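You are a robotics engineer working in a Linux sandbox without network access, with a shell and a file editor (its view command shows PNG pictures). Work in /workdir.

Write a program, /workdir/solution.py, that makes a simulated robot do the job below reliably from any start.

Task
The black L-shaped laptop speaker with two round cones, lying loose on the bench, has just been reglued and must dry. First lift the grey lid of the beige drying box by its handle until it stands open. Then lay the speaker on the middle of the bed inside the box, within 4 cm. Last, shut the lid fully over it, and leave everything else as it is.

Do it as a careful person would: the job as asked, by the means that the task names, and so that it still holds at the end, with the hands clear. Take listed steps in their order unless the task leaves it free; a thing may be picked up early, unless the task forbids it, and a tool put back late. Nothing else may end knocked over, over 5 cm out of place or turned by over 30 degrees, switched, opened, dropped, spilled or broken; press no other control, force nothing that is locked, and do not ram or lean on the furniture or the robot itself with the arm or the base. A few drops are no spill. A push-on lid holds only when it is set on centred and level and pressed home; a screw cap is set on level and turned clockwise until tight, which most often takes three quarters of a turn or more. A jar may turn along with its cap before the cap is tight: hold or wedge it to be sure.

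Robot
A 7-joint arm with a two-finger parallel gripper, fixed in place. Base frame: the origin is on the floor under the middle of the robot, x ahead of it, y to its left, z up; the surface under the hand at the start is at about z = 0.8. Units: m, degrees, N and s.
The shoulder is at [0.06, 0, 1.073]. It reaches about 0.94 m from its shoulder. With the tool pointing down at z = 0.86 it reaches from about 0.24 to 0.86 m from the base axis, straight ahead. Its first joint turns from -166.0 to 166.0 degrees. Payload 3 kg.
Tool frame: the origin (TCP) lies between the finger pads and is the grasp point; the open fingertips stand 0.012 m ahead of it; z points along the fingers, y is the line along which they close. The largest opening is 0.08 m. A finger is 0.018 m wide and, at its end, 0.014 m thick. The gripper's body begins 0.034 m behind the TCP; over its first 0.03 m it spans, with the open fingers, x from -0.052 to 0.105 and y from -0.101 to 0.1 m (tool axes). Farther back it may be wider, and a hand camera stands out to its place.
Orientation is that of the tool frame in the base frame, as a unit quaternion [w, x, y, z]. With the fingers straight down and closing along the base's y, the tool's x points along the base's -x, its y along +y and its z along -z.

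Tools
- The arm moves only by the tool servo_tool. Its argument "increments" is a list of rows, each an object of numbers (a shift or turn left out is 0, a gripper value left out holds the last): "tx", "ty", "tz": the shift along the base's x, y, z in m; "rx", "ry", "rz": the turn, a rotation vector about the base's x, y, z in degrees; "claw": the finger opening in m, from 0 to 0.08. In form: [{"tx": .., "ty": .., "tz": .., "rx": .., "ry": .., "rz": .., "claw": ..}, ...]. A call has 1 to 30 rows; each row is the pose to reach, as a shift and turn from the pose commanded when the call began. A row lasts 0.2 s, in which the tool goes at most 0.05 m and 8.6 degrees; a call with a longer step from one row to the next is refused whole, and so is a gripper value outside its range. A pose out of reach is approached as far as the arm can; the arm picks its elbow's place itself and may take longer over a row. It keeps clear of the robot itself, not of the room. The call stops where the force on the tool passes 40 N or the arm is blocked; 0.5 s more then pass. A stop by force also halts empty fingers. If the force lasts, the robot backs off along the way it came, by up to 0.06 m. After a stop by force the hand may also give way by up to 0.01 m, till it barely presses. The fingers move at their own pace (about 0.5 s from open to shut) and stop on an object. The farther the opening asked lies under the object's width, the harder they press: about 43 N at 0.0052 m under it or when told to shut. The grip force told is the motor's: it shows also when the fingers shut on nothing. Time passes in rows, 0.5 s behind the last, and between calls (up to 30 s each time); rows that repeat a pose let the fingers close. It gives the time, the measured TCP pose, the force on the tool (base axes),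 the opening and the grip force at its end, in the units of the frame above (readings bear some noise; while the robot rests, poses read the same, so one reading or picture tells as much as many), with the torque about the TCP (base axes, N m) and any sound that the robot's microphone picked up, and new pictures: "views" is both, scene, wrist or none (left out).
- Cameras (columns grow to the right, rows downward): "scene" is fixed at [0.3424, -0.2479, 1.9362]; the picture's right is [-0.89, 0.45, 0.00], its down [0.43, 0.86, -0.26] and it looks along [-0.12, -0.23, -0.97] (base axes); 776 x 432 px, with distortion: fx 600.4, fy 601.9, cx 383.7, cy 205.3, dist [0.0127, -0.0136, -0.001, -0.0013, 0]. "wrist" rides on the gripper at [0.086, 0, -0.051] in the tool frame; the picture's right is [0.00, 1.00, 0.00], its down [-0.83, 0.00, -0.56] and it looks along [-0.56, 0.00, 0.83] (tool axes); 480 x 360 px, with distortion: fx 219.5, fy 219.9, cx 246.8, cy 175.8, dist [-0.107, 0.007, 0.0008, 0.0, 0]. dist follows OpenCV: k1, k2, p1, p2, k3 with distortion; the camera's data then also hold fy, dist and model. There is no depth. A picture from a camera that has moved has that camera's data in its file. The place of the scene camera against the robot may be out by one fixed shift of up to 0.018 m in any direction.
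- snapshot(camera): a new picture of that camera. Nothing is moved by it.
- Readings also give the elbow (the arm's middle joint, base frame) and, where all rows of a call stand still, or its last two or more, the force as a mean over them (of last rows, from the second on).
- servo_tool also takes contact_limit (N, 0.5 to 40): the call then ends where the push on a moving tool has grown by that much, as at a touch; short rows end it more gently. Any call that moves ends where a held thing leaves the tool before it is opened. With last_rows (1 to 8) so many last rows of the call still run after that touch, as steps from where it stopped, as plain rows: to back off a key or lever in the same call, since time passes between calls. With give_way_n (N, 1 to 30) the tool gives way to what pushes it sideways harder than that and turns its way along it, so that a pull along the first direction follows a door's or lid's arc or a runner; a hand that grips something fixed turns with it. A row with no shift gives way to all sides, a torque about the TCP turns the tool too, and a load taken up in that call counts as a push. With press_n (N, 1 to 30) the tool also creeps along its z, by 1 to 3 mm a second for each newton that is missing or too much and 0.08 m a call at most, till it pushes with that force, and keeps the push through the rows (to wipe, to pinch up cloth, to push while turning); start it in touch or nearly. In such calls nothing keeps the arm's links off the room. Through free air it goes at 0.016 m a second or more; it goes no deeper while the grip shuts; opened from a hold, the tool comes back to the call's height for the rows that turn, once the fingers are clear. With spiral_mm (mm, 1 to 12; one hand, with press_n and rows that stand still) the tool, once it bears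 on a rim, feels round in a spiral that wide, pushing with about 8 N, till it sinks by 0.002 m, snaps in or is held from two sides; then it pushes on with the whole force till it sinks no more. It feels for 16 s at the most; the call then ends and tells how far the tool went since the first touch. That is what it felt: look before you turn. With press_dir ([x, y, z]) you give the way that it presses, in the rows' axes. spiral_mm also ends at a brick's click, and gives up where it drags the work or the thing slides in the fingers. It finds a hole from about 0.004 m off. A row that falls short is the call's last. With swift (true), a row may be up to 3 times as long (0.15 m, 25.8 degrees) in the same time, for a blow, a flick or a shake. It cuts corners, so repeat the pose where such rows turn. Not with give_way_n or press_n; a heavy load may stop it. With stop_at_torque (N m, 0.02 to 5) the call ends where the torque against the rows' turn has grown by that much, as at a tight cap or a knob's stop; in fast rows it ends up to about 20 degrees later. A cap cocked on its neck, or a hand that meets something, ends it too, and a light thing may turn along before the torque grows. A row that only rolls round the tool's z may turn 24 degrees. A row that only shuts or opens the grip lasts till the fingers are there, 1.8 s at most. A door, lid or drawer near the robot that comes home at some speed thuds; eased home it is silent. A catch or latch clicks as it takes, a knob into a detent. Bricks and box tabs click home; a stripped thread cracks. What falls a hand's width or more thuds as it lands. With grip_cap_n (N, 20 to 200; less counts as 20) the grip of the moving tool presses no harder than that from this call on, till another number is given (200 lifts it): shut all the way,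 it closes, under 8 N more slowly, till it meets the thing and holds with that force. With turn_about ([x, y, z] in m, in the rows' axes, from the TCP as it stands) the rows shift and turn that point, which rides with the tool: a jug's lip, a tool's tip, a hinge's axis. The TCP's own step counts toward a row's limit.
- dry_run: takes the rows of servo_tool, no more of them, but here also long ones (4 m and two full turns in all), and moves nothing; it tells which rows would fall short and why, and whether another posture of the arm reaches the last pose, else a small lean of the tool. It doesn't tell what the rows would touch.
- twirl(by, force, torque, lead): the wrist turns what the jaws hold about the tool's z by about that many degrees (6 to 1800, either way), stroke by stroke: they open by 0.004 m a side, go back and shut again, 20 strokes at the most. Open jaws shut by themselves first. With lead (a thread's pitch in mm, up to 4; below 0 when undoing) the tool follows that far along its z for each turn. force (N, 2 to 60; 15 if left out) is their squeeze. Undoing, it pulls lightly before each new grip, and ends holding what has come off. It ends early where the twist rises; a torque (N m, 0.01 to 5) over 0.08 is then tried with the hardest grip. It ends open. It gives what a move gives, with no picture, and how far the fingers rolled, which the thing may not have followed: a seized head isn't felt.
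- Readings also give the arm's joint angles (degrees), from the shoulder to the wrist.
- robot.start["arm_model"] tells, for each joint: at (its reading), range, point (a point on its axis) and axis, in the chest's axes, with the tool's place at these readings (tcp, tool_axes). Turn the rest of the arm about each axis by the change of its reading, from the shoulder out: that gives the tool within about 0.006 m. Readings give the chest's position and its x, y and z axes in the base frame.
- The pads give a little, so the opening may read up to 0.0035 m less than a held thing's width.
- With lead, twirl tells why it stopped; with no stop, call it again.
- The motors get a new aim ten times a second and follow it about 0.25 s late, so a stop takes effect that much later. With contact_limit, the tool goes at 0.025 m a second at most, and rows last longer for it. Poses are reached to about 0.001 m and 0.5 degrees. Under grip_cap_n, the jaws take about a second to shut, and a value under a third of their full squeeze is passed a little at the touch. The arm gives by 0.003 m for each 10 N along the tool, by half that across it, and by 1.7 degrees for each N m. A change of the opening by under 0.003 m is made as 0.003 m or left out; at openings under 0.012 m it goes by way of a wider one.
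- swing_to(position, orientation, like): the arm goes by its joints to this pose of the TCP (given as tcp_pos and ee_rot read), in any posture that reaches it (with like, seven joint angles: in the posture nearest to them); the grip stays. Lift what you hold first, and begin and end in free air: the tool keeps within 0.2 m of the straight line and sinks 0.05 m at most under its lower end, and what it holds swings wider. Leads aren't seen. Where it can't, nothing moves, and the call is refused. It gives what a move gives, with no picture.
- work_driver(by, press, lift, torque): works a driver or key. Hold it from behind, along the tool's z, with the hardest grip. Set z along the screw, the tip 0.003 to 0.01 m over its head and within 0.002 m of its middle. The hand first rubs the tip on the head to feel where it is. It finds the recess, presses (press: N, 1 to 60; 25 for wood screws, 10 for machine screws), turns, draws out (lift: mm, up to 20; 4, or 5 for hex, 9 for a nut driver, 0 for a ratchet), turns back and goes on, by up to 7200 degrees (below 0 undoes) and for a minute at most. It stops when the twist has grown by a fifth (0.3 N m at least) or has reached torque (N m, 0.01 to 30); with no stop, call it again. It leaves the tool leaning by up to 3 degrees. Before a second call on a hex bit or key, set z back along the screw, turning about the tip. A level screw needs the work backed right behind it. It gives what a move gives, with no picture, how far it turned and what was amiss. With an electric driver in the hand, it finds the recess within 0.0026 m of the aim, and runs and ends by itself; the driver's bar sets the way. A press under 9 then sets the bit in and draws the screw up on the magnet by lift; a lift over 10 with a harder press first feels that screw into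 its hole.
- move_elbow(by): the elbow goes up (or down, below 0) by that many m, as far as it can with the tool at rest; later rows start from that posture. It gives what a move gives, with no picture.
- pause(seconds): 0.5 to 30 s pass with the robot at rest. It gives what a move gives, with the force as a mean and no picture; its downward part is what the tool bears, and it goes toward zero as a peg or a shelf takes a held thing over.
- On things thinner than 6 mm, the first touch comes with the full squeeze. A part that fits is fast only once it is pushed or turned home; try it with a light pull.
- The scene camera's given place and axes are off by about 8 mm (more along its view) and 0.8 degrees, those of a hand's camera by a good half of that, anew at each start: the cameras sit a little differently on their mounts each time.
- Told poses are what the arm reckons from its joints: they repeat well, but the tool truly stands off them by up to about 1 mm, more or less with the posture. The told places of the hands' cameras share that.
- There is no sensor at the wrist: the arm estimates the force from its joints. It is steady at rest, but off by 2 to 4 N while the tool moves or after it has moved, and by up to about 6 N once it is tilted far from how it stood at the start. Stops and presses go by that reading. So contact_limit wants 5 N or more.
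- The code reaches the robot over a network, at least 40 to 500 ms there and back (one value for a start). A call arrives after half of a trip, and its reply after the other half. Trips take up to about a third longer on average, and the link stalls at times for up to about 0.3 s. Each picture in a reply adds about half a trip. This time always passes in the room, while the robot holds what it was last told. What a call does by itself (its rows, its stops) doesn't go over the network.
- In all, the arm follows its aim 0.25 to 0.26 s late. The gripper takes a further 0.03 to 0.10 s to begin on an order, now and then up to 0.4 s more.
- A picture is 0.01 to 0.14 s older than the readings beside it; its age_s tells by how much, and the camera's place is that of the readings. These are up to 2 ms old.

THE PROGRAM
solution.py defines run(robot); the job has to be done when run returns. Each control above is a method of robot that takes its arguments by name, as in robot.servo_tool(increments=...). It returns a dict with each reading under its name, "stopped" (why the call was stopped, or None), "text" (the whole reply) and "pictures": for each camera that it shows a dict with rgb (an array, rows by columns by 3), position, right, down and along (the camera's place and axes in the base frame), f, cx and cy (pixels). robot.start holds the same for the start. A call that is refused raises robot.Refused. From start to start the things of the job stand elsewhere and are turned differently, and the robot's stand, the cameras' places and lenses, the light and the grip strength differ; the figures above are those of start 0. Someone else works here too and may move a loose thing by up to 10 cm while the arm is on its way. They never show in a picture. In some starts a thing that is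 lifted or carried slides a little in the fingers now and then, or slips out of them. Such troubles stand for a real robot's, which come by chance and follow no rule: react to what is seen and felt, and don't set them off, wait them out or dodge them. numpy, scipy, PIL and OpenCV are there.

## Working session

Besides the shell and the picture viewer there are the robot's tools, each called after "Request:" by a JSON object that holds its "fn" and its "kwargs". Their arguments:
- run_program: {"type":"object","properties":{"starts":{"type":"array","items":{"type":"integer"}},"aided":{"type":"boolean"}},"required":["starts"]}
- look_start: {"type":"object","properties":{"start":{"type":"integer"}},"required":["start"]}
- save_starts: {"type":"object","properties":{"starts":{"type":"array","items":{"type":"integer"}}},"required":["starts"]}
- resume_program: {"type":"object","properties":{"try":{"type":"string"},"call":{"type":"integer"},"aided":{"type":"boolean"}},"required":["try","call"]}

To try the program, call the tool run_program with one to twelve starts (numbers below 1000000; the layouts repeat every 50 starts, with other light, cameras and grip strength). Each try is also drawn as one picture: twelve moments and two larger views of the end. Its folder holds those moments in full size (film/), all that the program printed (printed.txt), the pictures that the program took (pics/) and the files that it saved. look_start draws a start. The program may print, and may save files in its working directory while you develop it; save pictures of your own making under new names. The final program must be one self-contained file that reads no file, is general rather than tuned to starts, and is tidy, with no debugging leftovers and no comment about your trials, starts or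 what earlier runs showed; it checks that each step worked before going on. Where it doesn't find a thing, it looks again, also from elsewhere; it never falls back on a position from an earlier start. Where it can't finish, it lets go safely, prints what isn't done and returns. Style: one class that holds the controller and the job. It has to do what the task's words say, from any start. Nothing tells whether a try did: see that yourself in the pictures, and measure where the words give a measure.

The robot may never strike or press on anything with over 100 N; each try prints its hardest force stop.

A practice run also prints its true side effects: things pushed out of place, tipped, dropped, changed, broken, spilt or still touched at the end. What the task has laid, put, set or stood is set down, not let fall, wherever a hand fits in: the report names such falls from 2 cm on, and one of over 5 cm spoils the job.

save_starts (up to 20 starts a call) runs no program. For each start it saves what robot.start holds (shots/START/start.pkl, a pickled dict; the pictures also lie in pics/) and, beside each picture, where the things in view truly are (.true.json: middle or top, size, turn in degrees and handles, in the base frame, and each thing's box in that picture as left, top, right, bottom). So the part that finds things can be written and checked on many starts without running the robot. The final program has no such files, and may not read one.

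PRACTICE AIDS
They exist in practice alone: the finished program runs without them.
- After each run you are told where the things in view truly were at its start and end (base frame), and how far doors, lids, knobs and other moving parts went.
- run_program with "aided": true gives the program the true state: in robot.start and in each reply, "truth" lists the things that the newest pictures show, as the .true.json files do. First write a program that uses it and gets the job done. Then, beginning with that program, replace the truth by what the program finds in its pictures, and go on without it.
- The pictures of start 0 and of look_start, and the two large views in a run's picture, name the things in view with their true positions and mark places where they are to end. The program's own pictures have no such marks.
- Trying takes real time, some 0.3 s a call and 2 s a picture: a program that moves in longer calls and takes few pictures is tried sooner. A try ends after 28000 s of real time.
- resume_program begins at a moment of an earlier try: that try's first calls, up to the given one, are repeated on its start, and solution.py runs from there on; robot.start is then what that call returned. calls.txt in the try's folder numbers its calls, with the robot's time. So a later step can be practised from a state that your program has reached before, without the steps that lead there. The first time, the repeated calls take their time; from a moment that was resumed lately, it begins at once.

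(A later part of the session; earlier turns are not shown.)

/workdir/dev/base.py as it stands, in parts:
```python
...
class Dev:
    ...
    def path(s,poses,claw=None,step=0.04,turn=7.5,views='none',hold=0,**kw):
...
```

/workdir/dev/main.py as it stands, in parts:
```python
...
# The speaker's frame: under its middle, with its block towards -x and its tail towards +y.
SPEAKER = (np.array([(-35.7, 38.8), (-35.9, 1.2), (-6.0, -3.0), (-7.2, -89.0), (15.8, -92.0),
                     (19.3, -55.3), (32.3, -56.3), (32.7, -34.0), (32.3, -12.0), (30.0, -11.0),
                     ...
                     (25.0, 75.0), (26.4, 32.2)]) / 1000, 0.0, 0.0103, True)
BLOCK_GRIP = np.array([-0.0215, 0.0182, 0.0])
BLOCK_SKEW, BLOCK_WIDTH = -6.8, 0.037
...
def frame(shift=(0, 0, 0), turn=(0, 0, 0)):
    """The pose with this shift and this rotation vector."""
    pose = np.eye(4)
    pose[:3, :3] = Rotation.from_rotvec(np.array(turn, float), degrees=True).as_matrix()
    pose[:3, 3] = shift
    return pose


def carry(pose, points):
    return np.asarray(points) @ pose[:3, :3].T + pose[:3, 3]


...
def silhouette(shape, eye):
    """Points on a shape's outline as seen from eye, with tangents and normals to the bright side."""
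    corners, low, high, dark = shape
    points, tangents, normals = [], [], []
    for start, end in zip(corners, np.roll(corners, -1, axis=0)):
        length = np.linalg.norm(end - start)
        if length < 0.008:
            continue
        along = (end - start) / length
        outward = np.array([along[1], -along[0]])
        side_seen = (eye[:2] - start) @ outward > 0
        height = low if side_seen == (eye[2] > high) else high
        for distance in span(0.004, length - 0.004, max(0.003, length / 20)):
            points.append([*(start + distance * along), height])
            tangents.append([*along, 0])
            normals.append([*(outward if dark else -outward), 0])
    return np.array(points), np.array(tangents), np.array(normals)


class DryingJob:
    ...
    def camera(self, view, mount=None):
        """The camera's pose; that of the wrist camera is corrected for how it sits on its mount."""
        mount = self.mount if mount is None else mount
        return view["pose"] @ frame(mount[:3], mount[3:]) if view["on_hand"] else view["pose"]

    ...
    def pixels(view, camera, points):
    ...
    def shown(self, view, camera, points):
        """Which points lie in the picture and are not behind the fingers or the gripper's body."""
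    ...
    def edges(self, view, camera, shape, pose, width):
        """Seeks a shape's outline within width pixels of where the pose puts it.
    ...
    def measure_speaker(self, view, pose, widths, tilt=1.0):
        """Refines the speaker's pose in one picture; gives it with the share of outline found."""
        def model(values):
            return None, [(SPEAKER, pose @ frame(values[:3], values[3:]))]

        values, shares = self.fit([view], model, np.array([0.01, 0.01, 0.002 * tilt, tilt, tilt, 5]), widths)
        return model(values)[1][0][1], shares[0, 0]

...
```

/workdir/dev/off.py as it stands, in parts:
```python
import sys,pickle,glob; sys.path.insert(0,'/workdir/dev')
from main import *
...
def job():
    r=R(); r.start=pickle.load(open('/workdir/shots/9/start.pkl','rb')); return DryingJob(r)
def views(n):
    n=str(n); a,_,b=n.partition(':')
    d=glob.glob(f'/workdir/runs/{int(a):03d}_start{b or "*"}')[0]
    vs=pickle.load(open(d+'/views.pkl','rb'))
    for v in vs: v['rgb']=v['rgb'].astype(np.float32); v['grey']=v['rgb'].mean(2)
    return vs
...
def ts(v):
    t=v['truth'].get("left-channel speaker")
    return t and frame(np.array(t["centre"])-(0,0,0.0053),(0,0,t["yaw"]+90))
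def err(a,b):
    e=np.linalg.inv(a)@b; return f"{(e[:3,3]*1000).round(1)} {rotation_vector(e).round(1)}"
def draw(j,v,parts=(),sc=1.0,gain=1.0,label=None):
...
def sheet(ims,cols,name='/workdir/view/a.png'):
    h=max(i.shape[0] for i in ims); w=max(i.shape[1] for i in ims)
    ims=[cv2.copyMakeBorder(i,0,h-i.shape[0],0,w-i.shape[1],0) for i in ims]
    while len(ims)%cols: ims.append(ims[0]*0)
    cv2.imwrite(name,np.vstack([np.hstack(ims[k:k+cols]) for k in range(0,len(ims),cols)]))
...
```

View /workdir/view/a.png

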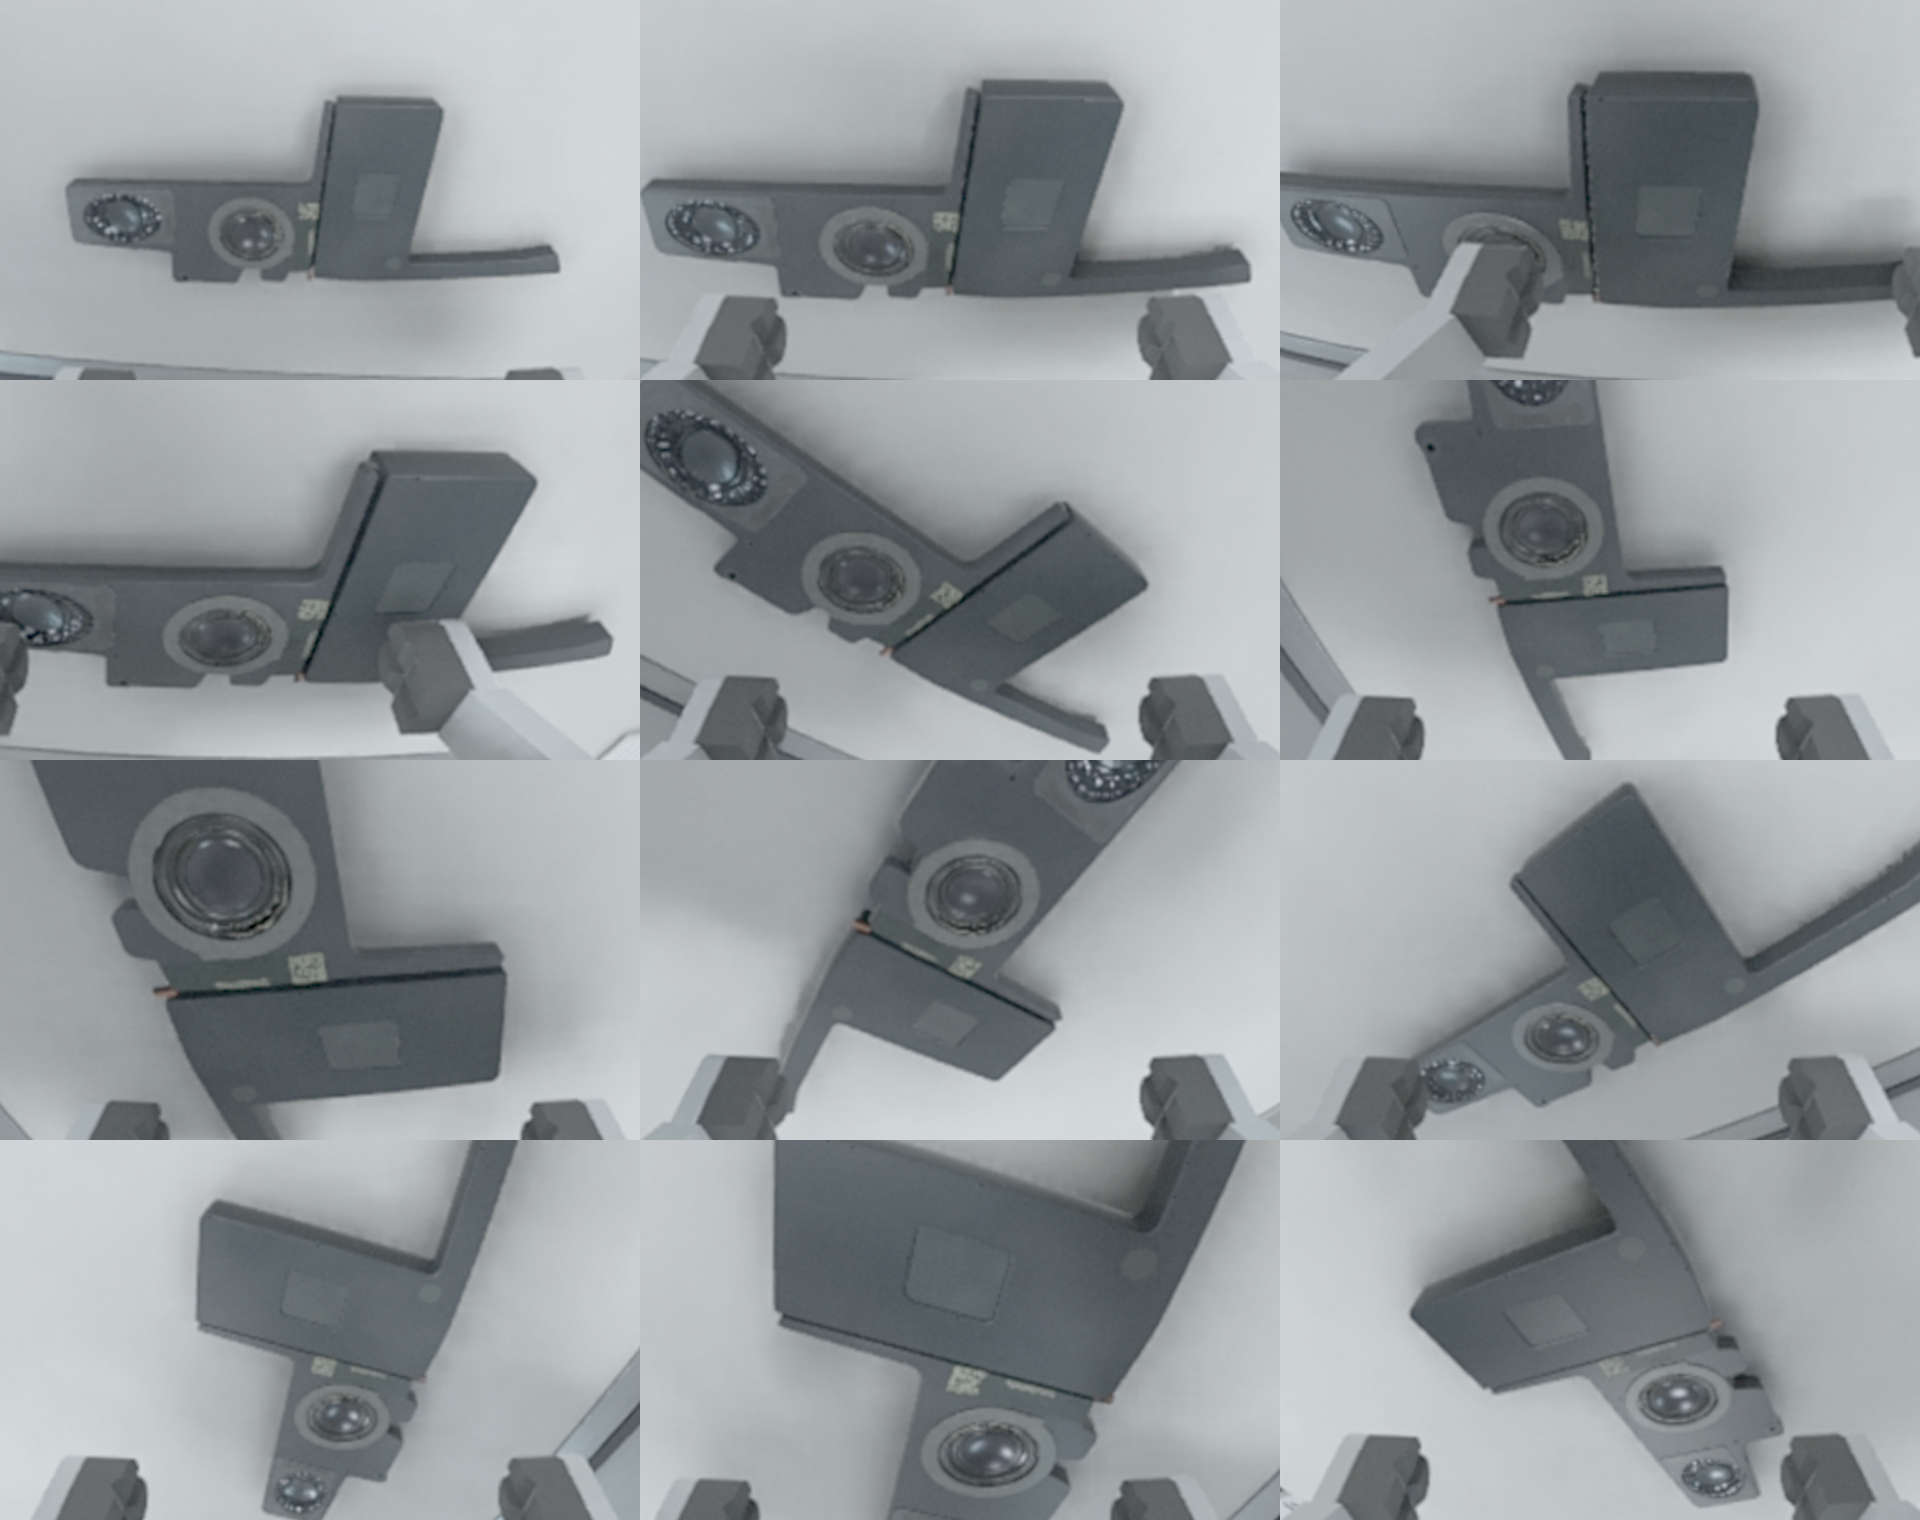

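```bash
cd /workdir && cat > dev/fitspk2.py <<'E'
import sys; sys.path.insert(0,'/workdir/dev')
from off import *
import main
j=job()
sets=[[v for v in views('8:19') if v['n']>=15],[v for v in views('8:9') if v['n']>=15]+[v for v in views(7) if v['n'] in (41,44)]]
poly=np.array([(-35.7,38.8,1),(-35.9,4.5,5),(-35.5,1.2,5),(-6.0,-3.0,5),(-7.2,-89.0,5),(15.8,-92.0,5),(19.3,-55.3,6),(32.3,-56.3,6),(32.7,-34,6),(32.3,-12,6),(30,-11,6),(30,-2,1),(31.3,-1,1),(33,22,2),(32,55,2),(28.5,94.3,4),(21.5,91.3,3),(25,75,2),(26.4,32.2,1)],float)/1000
P0=np.column_stack([poly,np.full(len(poly),0.0103)])
L=np.linalg.norm(P0[:,:2]-np.roll(P0[:,:2],-1,0),axis=1); NS=np.where(L>0.0075,np.maximum(2,(L/0.004).astype(int)),0)
idx=np.repeat(np.arange(len(P0)),NS); fr=np.concatenate([np.linspace(0.003/l,1-0.003/l,n) for l,n in zip(L,NS)])
def sil(P,eye):
    a=P[idx,:2]; b=P[(idx+1)%len(P),:2]; t=(b-a)/np.linalg.norm(b-a,axis=1,keepdims=True); o=t[:,::-1]*(1,-1)
    seen=np.sum((eye[:2]-a)*o,1)>0; z=np.where(seen,P[idx,2],P[idx,3]); Z=np.zeros((len(a),1))
    return np.column_stack([a+(b-a)*fr[:,None],z]),np.hstack([t,Z]),np.hstack([o,Z])
main.silhouette=lambda shape,eye: sil(shape,eye)
n=P0.size
def unpack(x):
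    return P0+x[:n].reshape(-1,4),[ts(s[0])@frame((0,0,0.0003))@frame((x[n+9*k],x[n+9*k+1],0),(0,0,x[n+9*k+2])) for k,s in enumerate(sets)],[s[0]['mount']+x[n+9*k+3:n+9*k+9] for k,s in enumerate(sets)]
spread=np.r_[np.tile([0.003,0.003,0.003,0.0005],len(P0)),np.tile([0.0003,0.0003,0.2]+[0.001]*3+[0.2]*3,len(sets))]
x=np.zeros(len(spread))
for w in (7,5,4,3,2,2):
    P,S,M=unpack(x); obs=[]
    for k,s in enumerate(sets):
        for v in s:
            cam=j.camera(v,M[k]); eye=carry(np.linalg.inv(S[k]),cam[:3,3])
            keep=np.where(j.shown(v,cam,carry(S[k],sil(P,eye)[0])))[0]
            pts,spots,across,off,st=j.edges(v,cam,P,S[k],w); g=(st>5)&(np.abs(off)<w-.2)
            obs.append((k,v,eye,keep[g],(spots+across*off[:,None])[g],across[g]))
    def res(x):
        P,S,M=unpack(x)
        return np.concatenate([np.sum((j.pixels(v,j.camera(v,M[k]),carry(S[k],sil(P,eye)[0][ke]))-sp)*ac,1) for k,v,eye,ke,sp,ac in obs]+[x/spread])
    sol=least_squares(res,x,loss='cauchy',f_scale=max(.4,w/5),x_scale=spread,max_nfev=8); x=sol.x; print(w,np.median(np.abs(sol.fun)),np.mean(np.abs(sol.fun)<1),flush=True)
P,S,M=unpack(x); print((P*1000).round(1).tolist()); print(x[n:].reshape(-1,9))
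pickle.dump((P,S,M),open('/tmp/spk.pkl','wb'))
# top texture
j.mount=M[0]; acc=0;cnt=0
g=np.stack(np.meshgrid(np.arange(-0.045,0.045,0.00015),np.arange(-0.1,0.1,0.00015),indexing='ij'),-1); G=carry(S[0],np.dstack([g,np.full(g.shape[:2],0.0103)]))
for v in sets[0][1:]:
    cam=j.camera(v); ok=j.shown(v,cam,G); im=cv2.remap(v['rgb'],j.pixels(v,cam,G).astype(np.float32),None,cv2.INTER_CUBIC); acc=acc+im*ok[...,None]; cnt=cnt+ok[...,None]
im=(255*np.clip(acc/np.maximum(cnt,1)/255,0,1)**(1/2.2)).astype(np.uint8)[:,:,::-1].copy()
cv2.polylines(im,[((P[:,[1,0]]+(0.1,0.045))/0.00015).astype(np.int32)],True,(0,0,255))
for t in range(-100,101,10):
    cv2.putText(im,str(t),(int((t+100)/.15)-8,12),0,.4,(255,0,0)); cv2.line(im,(int((t+100)/.15),14),(int((t+100)/.15),24),(255,0,0))
for t in range(-40,41,10):
    cv2.putText(im,str(t),(12,int((t+45)/.15)+4),0,.4,(255,0,0)); cv2.line(im,(0,int((t+45)/.15)),(10,int((t+45)/.15)),(255,0,0))
cv2.imwrite('view/a.png',im)
E
time python dev/fitspk2.py
```

```text
7 0.20274969787296881 0.9424065821049022
5 0.1850925739041147 0.9637854458489922
4 0.18357053291172531 0.9705982905982906
3 0.1789160871415049 0.9732326698695951
2 0.17033092759177482 0.9853963838664812
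2 0.17094088808753705 0.9878430010420285
[[-35.8, 37.9, 0.9, 11.2], [-36.2, 4.5, 5.0, 10.3], [-35.5, 0.9, 5.3, 10.2], [-6.7, -3.4, 5.3, 10.2], [-8.4, -89.3, 5.0, 10.3], [16.8, -93.0, 6.2, 10.0], [20.3, -55.4, 6.8, 10.2], [34.8, -57.3, 7.2, 10.1], [34.8, -34.4, 6.1, 10.1], [33.7, -12.0, 6.0, 10.3], [29.3, -11.0, 6.0, 10.1], [28.8, -2.0, 1.0, 10.3], [31.4, -1.0, 3.5, 11.0], [32.8, 16.0, 7.1, 11.1], [31.3, 54.9, 7.1, 11.0], [29.0, 94.6, 4.0, 10.9], [19.2, 90.4, 4.6, 10.4], [22.4, 75.5, 4.4, 10.4], [24.1, 32.1, 1.3, 11.1]]
[[ 0.     -0.     -0.0239  0.     -0.0001  0.0006  0.0476  0.0288  0.1361]
 [-0.0001 -0.0007  0.1446 -0.0011  0.0005 -0.0006 -0.0195  0.1928 -0.1224]]
real	0m13.419s
user	0m17.581s
sys	0m0.384s
```

View /workdir/view/a.png

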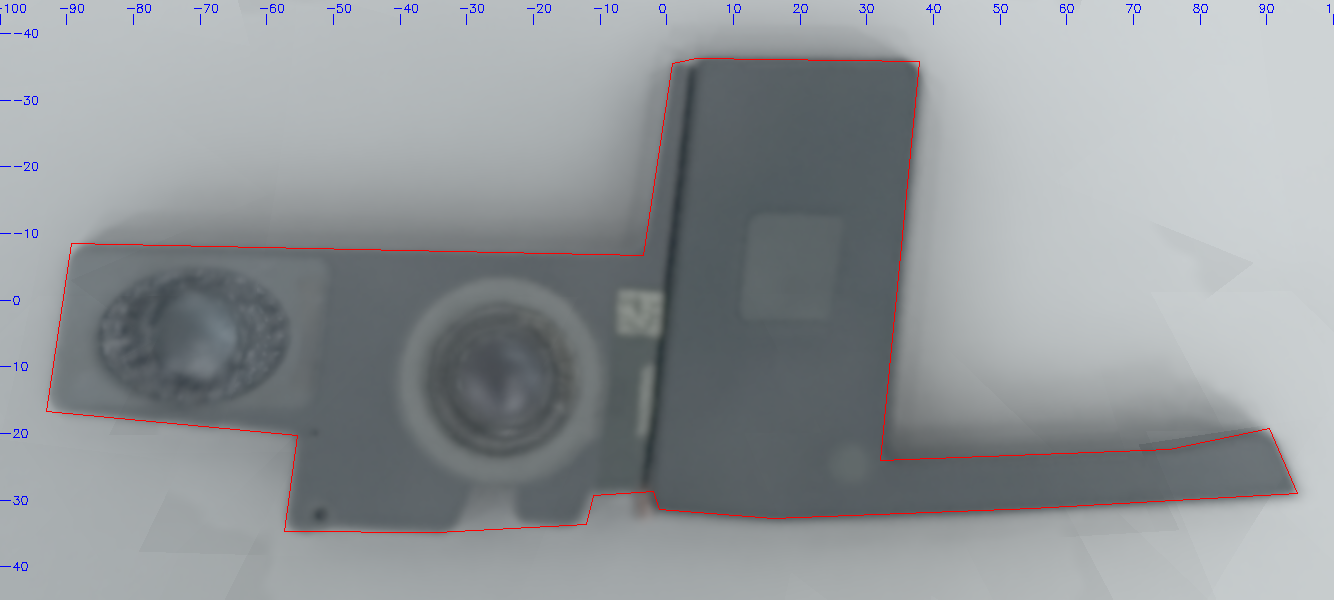

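```bash
cd /workdir && python - <<'E'
s=open('dev/main.py').read()
a=s.index("SPEAKER = (np.array"); b=s.index("BLOCK_GRIP =")
s=s[:a]+'''SPEAKER_EDGES = np.array([
    (-35.8, 37.9, 0.9), (-36.2, 4.5, 5.0), (-35.5, 0.9, 5.3), (-6.7, -3.4, 5.3), (-8.4, -89.3, 5.0),
    (16.8, -93.0, 6.2), (20.3, -55.4, 6.8), (34.8, -57.3, 7.2), (34.8, -34.4, 6.1), (33.7, -12.0, 6.0),
    (29.3, -11.0, 6.0), (31.4, -1.0, 3.5), (32.8, 16.0, 7.1), (31.3, 54.9, 7.1), (29.0, 94.6, 4.0),
    (19.2, 90.4, 4.6), (22.4, 75.5, 4.4), (24.1, 32.1, 1.3)]) / 1000
SPEAKER = (SPEAKER_EDGES[:, :2], SPEAKER_EDGES[:, 2], 0.0106, True)
'''+s[b:]
s=s.replace('''    corners, low, high, dark = shape
    points, tangents, normals = [], [], []
    for start, end in zip(corners, np.roll(corners, -1, axis=0)):''','''    corners, lows, high, dark = shape
    points, tangents, normals = [], [], []
    for start, end, low in zip(corners, np.roll(corners, -1, axis=0), np.broadcast_to(lows, len(corners))):''')
open('dev/main.py','w').write(s)
E
cat > /tmp/a.py <<'E'
import sys; sys.path.insert(0,'/workdir/dev')
from off import *
j=job(); vs={v['n']:v for v in views(7)}; j.mount=vs[41]['mount']
ims=[]
for n in (41,44,49,52,55,58,65,68,71):
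    v=vs[n]; S=ts(v)@frame((0,0,0.0003))
    p,sh=j.measure_speaker(v,S,(8,5,3,2),3); print(n,round(sh,2),err(S,p))
    if n>=58: ims.append(draw(j,v,[(SPEAKER,p)],2,2.2))
sheet(ims,2)
E
python /tmp/a.py
```

```text
41 0.93 [-0.5 -0.1 -0.5] [ 0.3  0.7 -0. ]
44 0.72 [ 3.7  0.1 -2.3] [-0.8 -2.  -1.5]
49 0.86 [ 0.8  1.4 -1.6] [-0.3 -0.2 -0.8]
52 0.85 [-0.3 -1.  -1.7] [0.4 0.5 0.9]
55 0.82 [-0.2 -0.5 -1.1] [0.4 0.8 0.7]
58 0.55 [ 0.  -0.8 -1.3] [0.4 0.8 0.8]
65 0.61 [-0.1  2.1 -0.6] [-1.1  0.  -2. ]
68 0.72 [-0.  -1.   0.2] [1.  0.  0.7]
71 0.66 [ 3.5  0.2 -2.1] [7.  0.6 2.7]
```

View /workdir/view/a.png

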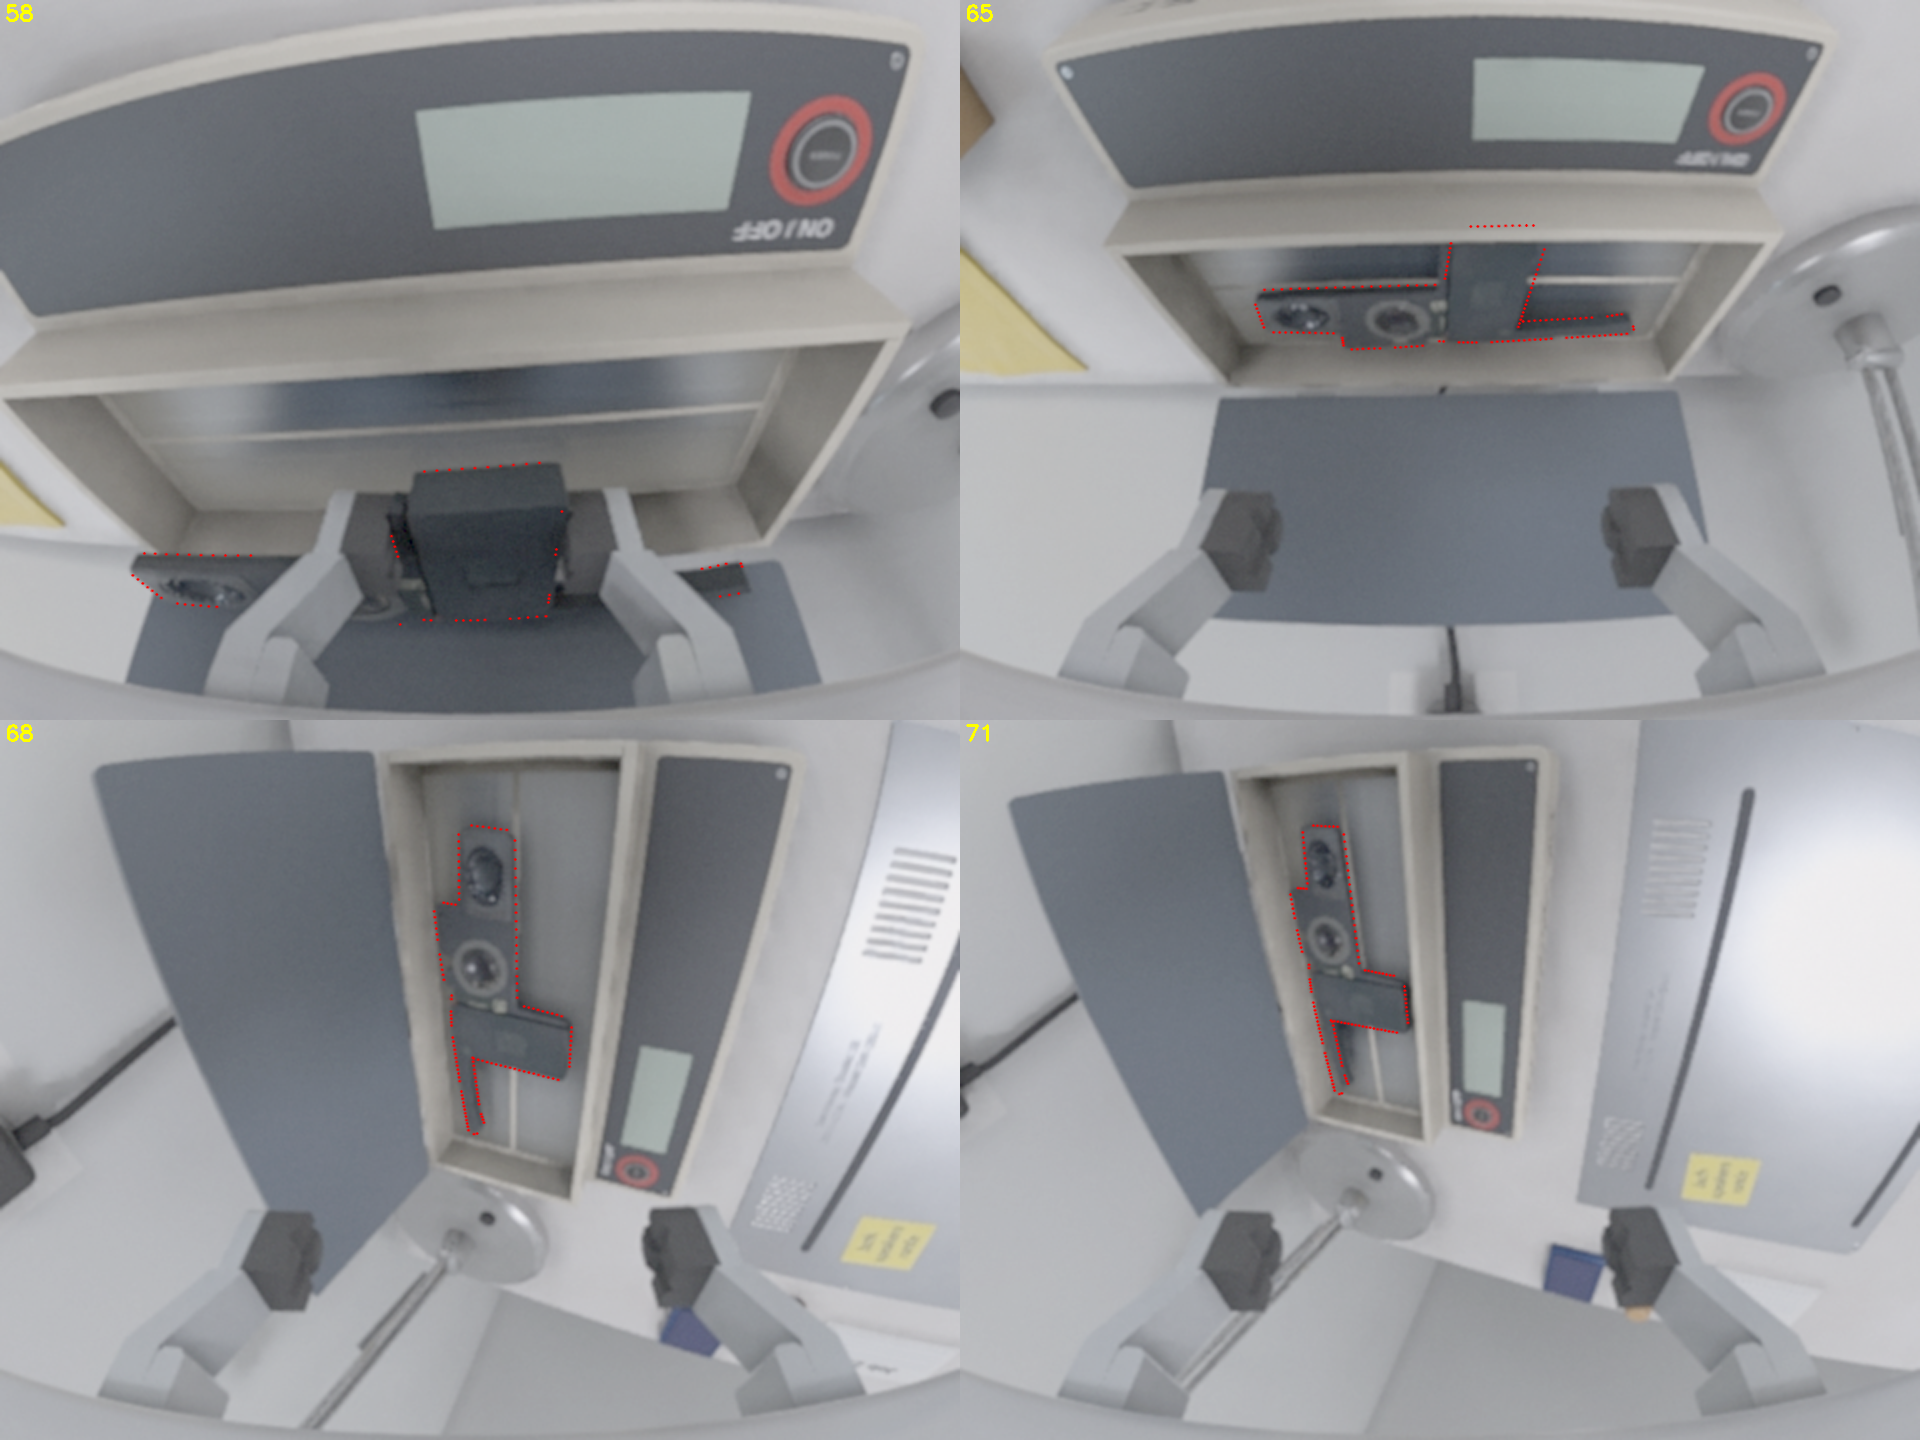

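```bash
cd /workdir && cat > /tmp/a.py <<'E'
import sys; sys.path.insert(0,'/workdir/dev')
from off import *
j=job()
allv=[v for v in views(7) if v['n'] in (38,41,44,49,52,55,58,65,68,71)]+[v for v in views('8:19') if v['n']>=15][::3]
rng=np.random.default_rng(0)
for name,f in (('lin',lambda g:g),('sqrt',lambda g:16*np.sqrt(g)),('log',lambda g:70*np.log(g+12))):
    print(name)
    for v in allv:
        j.mount=v['mount']; v['grey']=f(v['rgb'].mean(2)); S=ts(v)@frame((0,0,0.0003)); out=[]
        for k in range(3):
            p,sh=j.measure_speaker(v,S@frame(np.array([[0,0,0],[.002,.002,0],[-.002,-.002,0]][k]),(0,0,[0,2,-2][k])),(8,5,3,2),1); out.append(f"{sh:.2f} {err(S,p)}")
        print(v['n'],' | '.join(out))
E
python /tmp/a.py
```

```text
lin
38 1.00 [-0.1 -0.7 -1.7] [ 0.2 -0.9 -0.1] | 1.00 [-0.1 -0.7 -1.7] [ 0.2 -0.9 -0.1] | 1.00 [-0.1 -0.7 -1.7] [ 0.2 -0.9 -0.1]
41 0.93 [-0.5 -0.1 -0.5] [ 0.3  0.7 -0. ] | 0.93 [-0.5 -0.1 -0.5] [ 0.3  0.7 -0. ] | 0.93 [-0.5 -0.1 -0.5] [ 0.3  0.7 -0. ]
44 0.71 [ 3.6  0.1 -2.3] [-0.8 -2.  -1.5] | 0.71 [ 3.6  0.1 -2.3] [-0.8 -2.  -1.5] | 0.70 [-1.6  0.4  0.1] [0.6 0.2 0.6]
49 0.86 [ 0.8  1.4 -1.6] [-0.3 -0.2 -0.8] | 0.86 [ 0.8  1.4 -1.6] [-0.3 -0.2 -0.8] | 0.81 [-0.8 -1.8 -1. ] [0.9 0.7 1.5]
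52 0.85 [-0.2 -1.  -1.7] [0.4 0.5 0.9] | 0.78 [ 1.1  1.7 -2.3] [-0.6 -0.2 -1.1] | 0.86 [-0.3 -1.2 -1.7] [0.5 0.6 1. ]
55 0.82 [-0.2 -0.6 -1.1] [0.4 0.8 0.7] | 0.78 [ 1.   1.9 -1.6] [-0.5  0.2 -1. ] | 0.85 [-0.2 -0.5 -1.1] [0.4 0.8 0.7]
58 0.55 [ 0.  -0.8 -1.3] [0.3 0.8 0.8] | 0.55 [ 0.  -0.8 -1.3] [0.3 0.8 0.8] | 0.55 [ 0.1 -0.8 -1.3] [0.4 0.8 0.8]
65 0.61 [-0.1  2.1 -0.6] [-1.1  0.  -2. ] | 0.51 [ 16.   -2.3 -11.7] [ -8.6   0.1 -13.6] | 0.61 [-0.1  2.1 -0.6] [-1.1  0.  -2. ]
68 0.72 [-0.  -1.   0.2] [0.9 0.  0.7] | 0.68 [ 4.9  6.8 -8.1] [-6.5 -1.3 -3.1] | 0.73 [-0.1 -1.   0.3] [ 1.2 -0.1  0.9]
71 0.66 [ 3.3  0.1 -1.9] [6.8 0.5 2.6] | 0.66 [ 3.3  0.1 -1.9] [6.9 0.5 2.6] | 0.66 [ 3.3  0.1 -1.8] [6.8 0.4 2.6]
15 0.99 [ 0.5 -0.1  0.1] [0.6 1.7 0.1] | 0.99 [ 0.5 -0.1  0.1] [0.6 1.7 0.1] | 0.99 [ 0.5 -0.1  0.1] [0.6 1.7 0.1]
29 0.90 [-0.4  0.2  0.9] [ 0.2 -0.1  0.2] | 0.90 [-0.4  0.2  0.9] [ 0.2 -0.1  0.2] | 0.90 [-0.4  0.2  0.9] [ 0.2 -0.1  0.2]
41 0.95 [-0.1 -0.3  0.9] [ 0.3 -0.2  0.1] | 0.95 [-0.1 -0.3  0.9] [ 0.3 -0.2  0.1] | 0.95 [-0.1 -0.3  0.9] [ 0.3 -0.2  0.1]
53 0.89 [ 0.6 -0.3 -0.2] [ 0.5 -1.1  0.4] | 0.89 [ 0.6 -0.3 -0.2] [ 0.5 -1.1  0.4] | 0.89 [ 0.6 -0.3 -0.2] [ 0.5 -1.1  0.4]
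66 0.90 [0.1 0.7 0.9] [0.  0.5 0.1] | 0.90 [0.1 0.7 0.9] [0.  0.5 0.1] | 0.90 [0.1 0.7 0.9] [0.  0.5 0.1]
sqrt
38 1.00 [-0.1 -0.6 -3.2] [-0.  -0.6 -0.2] | 1.00 [-0.1 -0.6 -3.2] [-0.  -0.6 -0.2] | 1.00 [-0.1 -0.6 -3.2] [-0.  -0.6 -0.2]
41 0.95 [-0.2 -0.2 -0.9] [ 0.3  1.1 -0.1] | 0.95 [-0.2 -0.2 -0.9] [ 0.3  1.  -0.1] | 0.95 [-0.2 -0.2 -0.9] [ 0.3  1.1 -0.1]
44 0.74 [ 4.   0.  -2.5] [-0.9 -1.8 -1.6] | 0.74 [ 4.   0.  -2.5] [-0.9 -1.8 -1.6] | 0.75 [-6.4  0.7  2.3] [1.6 2.4 2.3]
49 0.80 [ 1.1  1.2 -1.7] [-0.3 -0.2 -0.6] | 0.80 [ 1.1  1.2 -1.7] [-0.3 -0.2 -0.6] | 0.86 [ 0.1 -1.1 -1.3] [0.6 0.4 1. ]
52 0.80 [ 1.2  1.1 -2.3] [-0.5 -0.1 -0.6] | 0.80 [ 1.2  1.1 -2.3] [-0.5 -0.1 -0.6] | 0.83 [ 0.3 -1.3 -1.8] [0.4 0.5 1.1]
55 0.80 [ 1.1  1.8 -1.6] [-0.5  0.3 -0.9] | 0.80 [ 1.1  1.8 -1.6] [-0.5  0.3 -0.9] | 0.83 [ 0.1 -0.5 -1.2] [0.3 0.9 0.7]
58 0.61 [ 0.4 -0.7 -1.3] [0.4 0.6 0.8] | 0.58 [ 5.1 -1.4 -3.7] [ 1.6 -0.5  3.5] | 0.62 [-2.7  1.4  1.8] [ 1.9 -1.2  1.7]
65 0.64 [-0.1  2.1 -0.5] [-1.1  0.7 -2. ] | 0.64 [ 9.2  2.8 -8.4] [ 1.1 -2.9  1.1] | 0.64 [-0.1  2.1 -0.5] [-1.1  0.7 -2. ]
68 0.77 [ 0.4 -0.6 -0.7] [1.3 0.  0.8] | 0.78 [ 0.5 -0.5 -0.9] [1.  0.  0.7] | 0.77 [ 0.3 -0.6 -0.7] [1.3 0.  0.9]
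71 0.73 [-8.9 -6.3 13.5] [16.   3.6 10.9] | 0.73 [-8.9 -6.3 13.4] [16.   3.6 10.9] | 0.73 [-8.8 -6.2 13.4] [16.   3.5 10.9]
15 0.99 [ 0.8  0.  -1.2] [0.6 2.2 0. ] | 0.99 [ 0.8  0.  -1.2] [0.6 2.2 0. ] | 0.99 [ 0.8  0.  -1.2] [0.6 2.2 0. ]
29 0.91 [-0.1  0.1  0.7] [ 0.2 -0.1  0.2] | 0.86 [ 4.1  1.4 -3.5] [ 0.8 -4.4  1.5] | 0.91 [-0.1  0.1  0.7] [ 0.2 -0.1  0.2]
41 0.95 [-0.  -0.2  0.7] [ 0.2 -0.   0. ] | 0.95 [-0.  -0.2  0.7] [ 0.2 -0.   0. ] | 0.95 [-0.  -0.2  0.7] [ 0.2 -0.   0. ]
53 0.91 [ 0.9 -0.5 -0.5] [ 0.5 -1.2  0.5] | 0.91 [ 0.9 -0.5 -0.5] [ 0.5 -1.2  0.5] | 0.91 [ 0.9 -0.5 -0.5] [ 0.5 -1.2  0.5]
66 0.93 [0.  0.5 0.6] [-0.   0.6  0.1] | 0.93 [0.  0.5 0.6] [-0.   0.6  0.1] | 0.93 [0.  0.5 0.6] [-0.   0.6  0.1]
log
38 0.99 [-0.  -0.5 -4.4] [-0.2 -0.  -0.2] | 0.98 [ 1.4 -0.1 -3.3] [ -0.1 -12.3  -0. ] | 0.99 [-0.  -0.5 -4.4] [-0.2 -0.  -0.2]
41 0.95 [-0.  -0.3 -1.1] [ 0.3  1.3 -0.1] | 0.95 [ 0.  -0.3 -1.1] [ 0.3  1.3 -0.1] | 0.95 [-0.  -0.3 -1.1] [ 0.3  1.3 -0.1]
44 0.74 [ 4.2 -0.  -2.6] [-0.9 -1.7 -1.6] | 0.84 [ 6.8  0.9 -3.9] [ 0.6 -2.2  1.1] | 0.75 [-6.3  0.7  2.3] [1.6 2.5 2.4]
49 0.79 [ 1.3  1.2 -1.8] [-0.2 -0.2 -0.6] | 0.79 [ 1.3  1.2 -1.8] [-0.2 -0.2 -0.6] | 0.85 [ 0.3 -1.1 -1.4] [0.6 0.4 1.1]
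52 0.93 [-4.2  1.2  0.2] [0.9 2.5 2. ] | 0.80 [ 1.4  1.1 -2.3] [-0.5 -0.1 -0.5] | 0.79 [ 0.5 -1.3 -1.9] [0.4 0.5 1.1]
55 0.81 [ 1.3  1.7 -1.7] [-0.5  0.3 -0.8] | 0.81 [ 1.3  1.7 -1.7] [-0.5  0.3 -0.8] | 0.79 [ 0.3 -0.6 -1.3] [0.3 0.9 0.8]
58 0.62 [ 0.5 -0.7 -1.3] [0.4 0.5 0.9] | 0.62 [ 0.6 -0.7 -1.3] [0.4 0.5 0.9] | 0.65 [ 0.8 -0.3  0.1] [ 1.2 -2.5  0.7]
65 0.68 [ 0.1  2.  -0.7] [-1.1  0.8 -1.9] | 0.65 [ 9.5  2.8 -8.7] [ 1.1 -2.9  1.2] | 0.68 [ 0.   2.1 -0.6] [-1.1  0.9 -2. ]
68 0.80 [ 0.5 -0.3 -1.1] [ 1.3 -0.2  0.9] | 0.80 [ 0.5 -0.3 -1.1] [ 1.3 -0.2  0.9] | 0.80 [ 0.5 -0.3 -1.1] [ 1.3 -0.2  0.9]
71 0.77 [-1.3 -1.3  1.1] [4.  1.1 3.3] | 0.77 [-1.3 -1.3  1.1] [4.  1.1 3.3] | 0.76 [-8.7 -6.2 13.2] [16.1  3.9 11.1]
15 0.99 [ 1.   0.  -2.2] [ 0.5  3.1 -0. ] | 0.99 [ 1.   0.  -2.2] [ 0.5  3.  -0. ] | 0.99 [ 1.   0.  -2.1] [ 0.5  3.1 -0. ]
29 0.84 [ 3.9  1.6 -3.3] [ 1.  -4.   1.7] | 0.85 [ 3.9  1.6 -3.4] [ 1.  -4.1  1.7] | 0.91 [-0.   0.1  0.6] [ 0.1 -0.1  0.1]
41 0.95 [-0.  -0.2  0.5] [ 0.2  0.1 -0. ] | 0.95 [-0.  -0.2  0.5] [ 0.2  0.1 -0. ] | 0.95 [-0.  -0.2  0.5] [ 0.2  0.1 -0. ]
53 0.91 [ 1.  -0.6 -0.8] [ 0.5 -1.3  0.5] | 0.91 [ 1.  -0.6 -0.8] [ 0.5 -1.3  0.5] | 0.91 [ 1.  -0.6 -0.8] [ 0.5 -1.3  0.5]
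66 0.93 [-0.   0.4  0.5] [-0.1  0.6  0.1] | 0.93 [-0.   0.4  0.5] [-0.1  0.6  0.1] | 0.93 [-0.   0.4  0.5] [-0.1  0.6  0.1]
```

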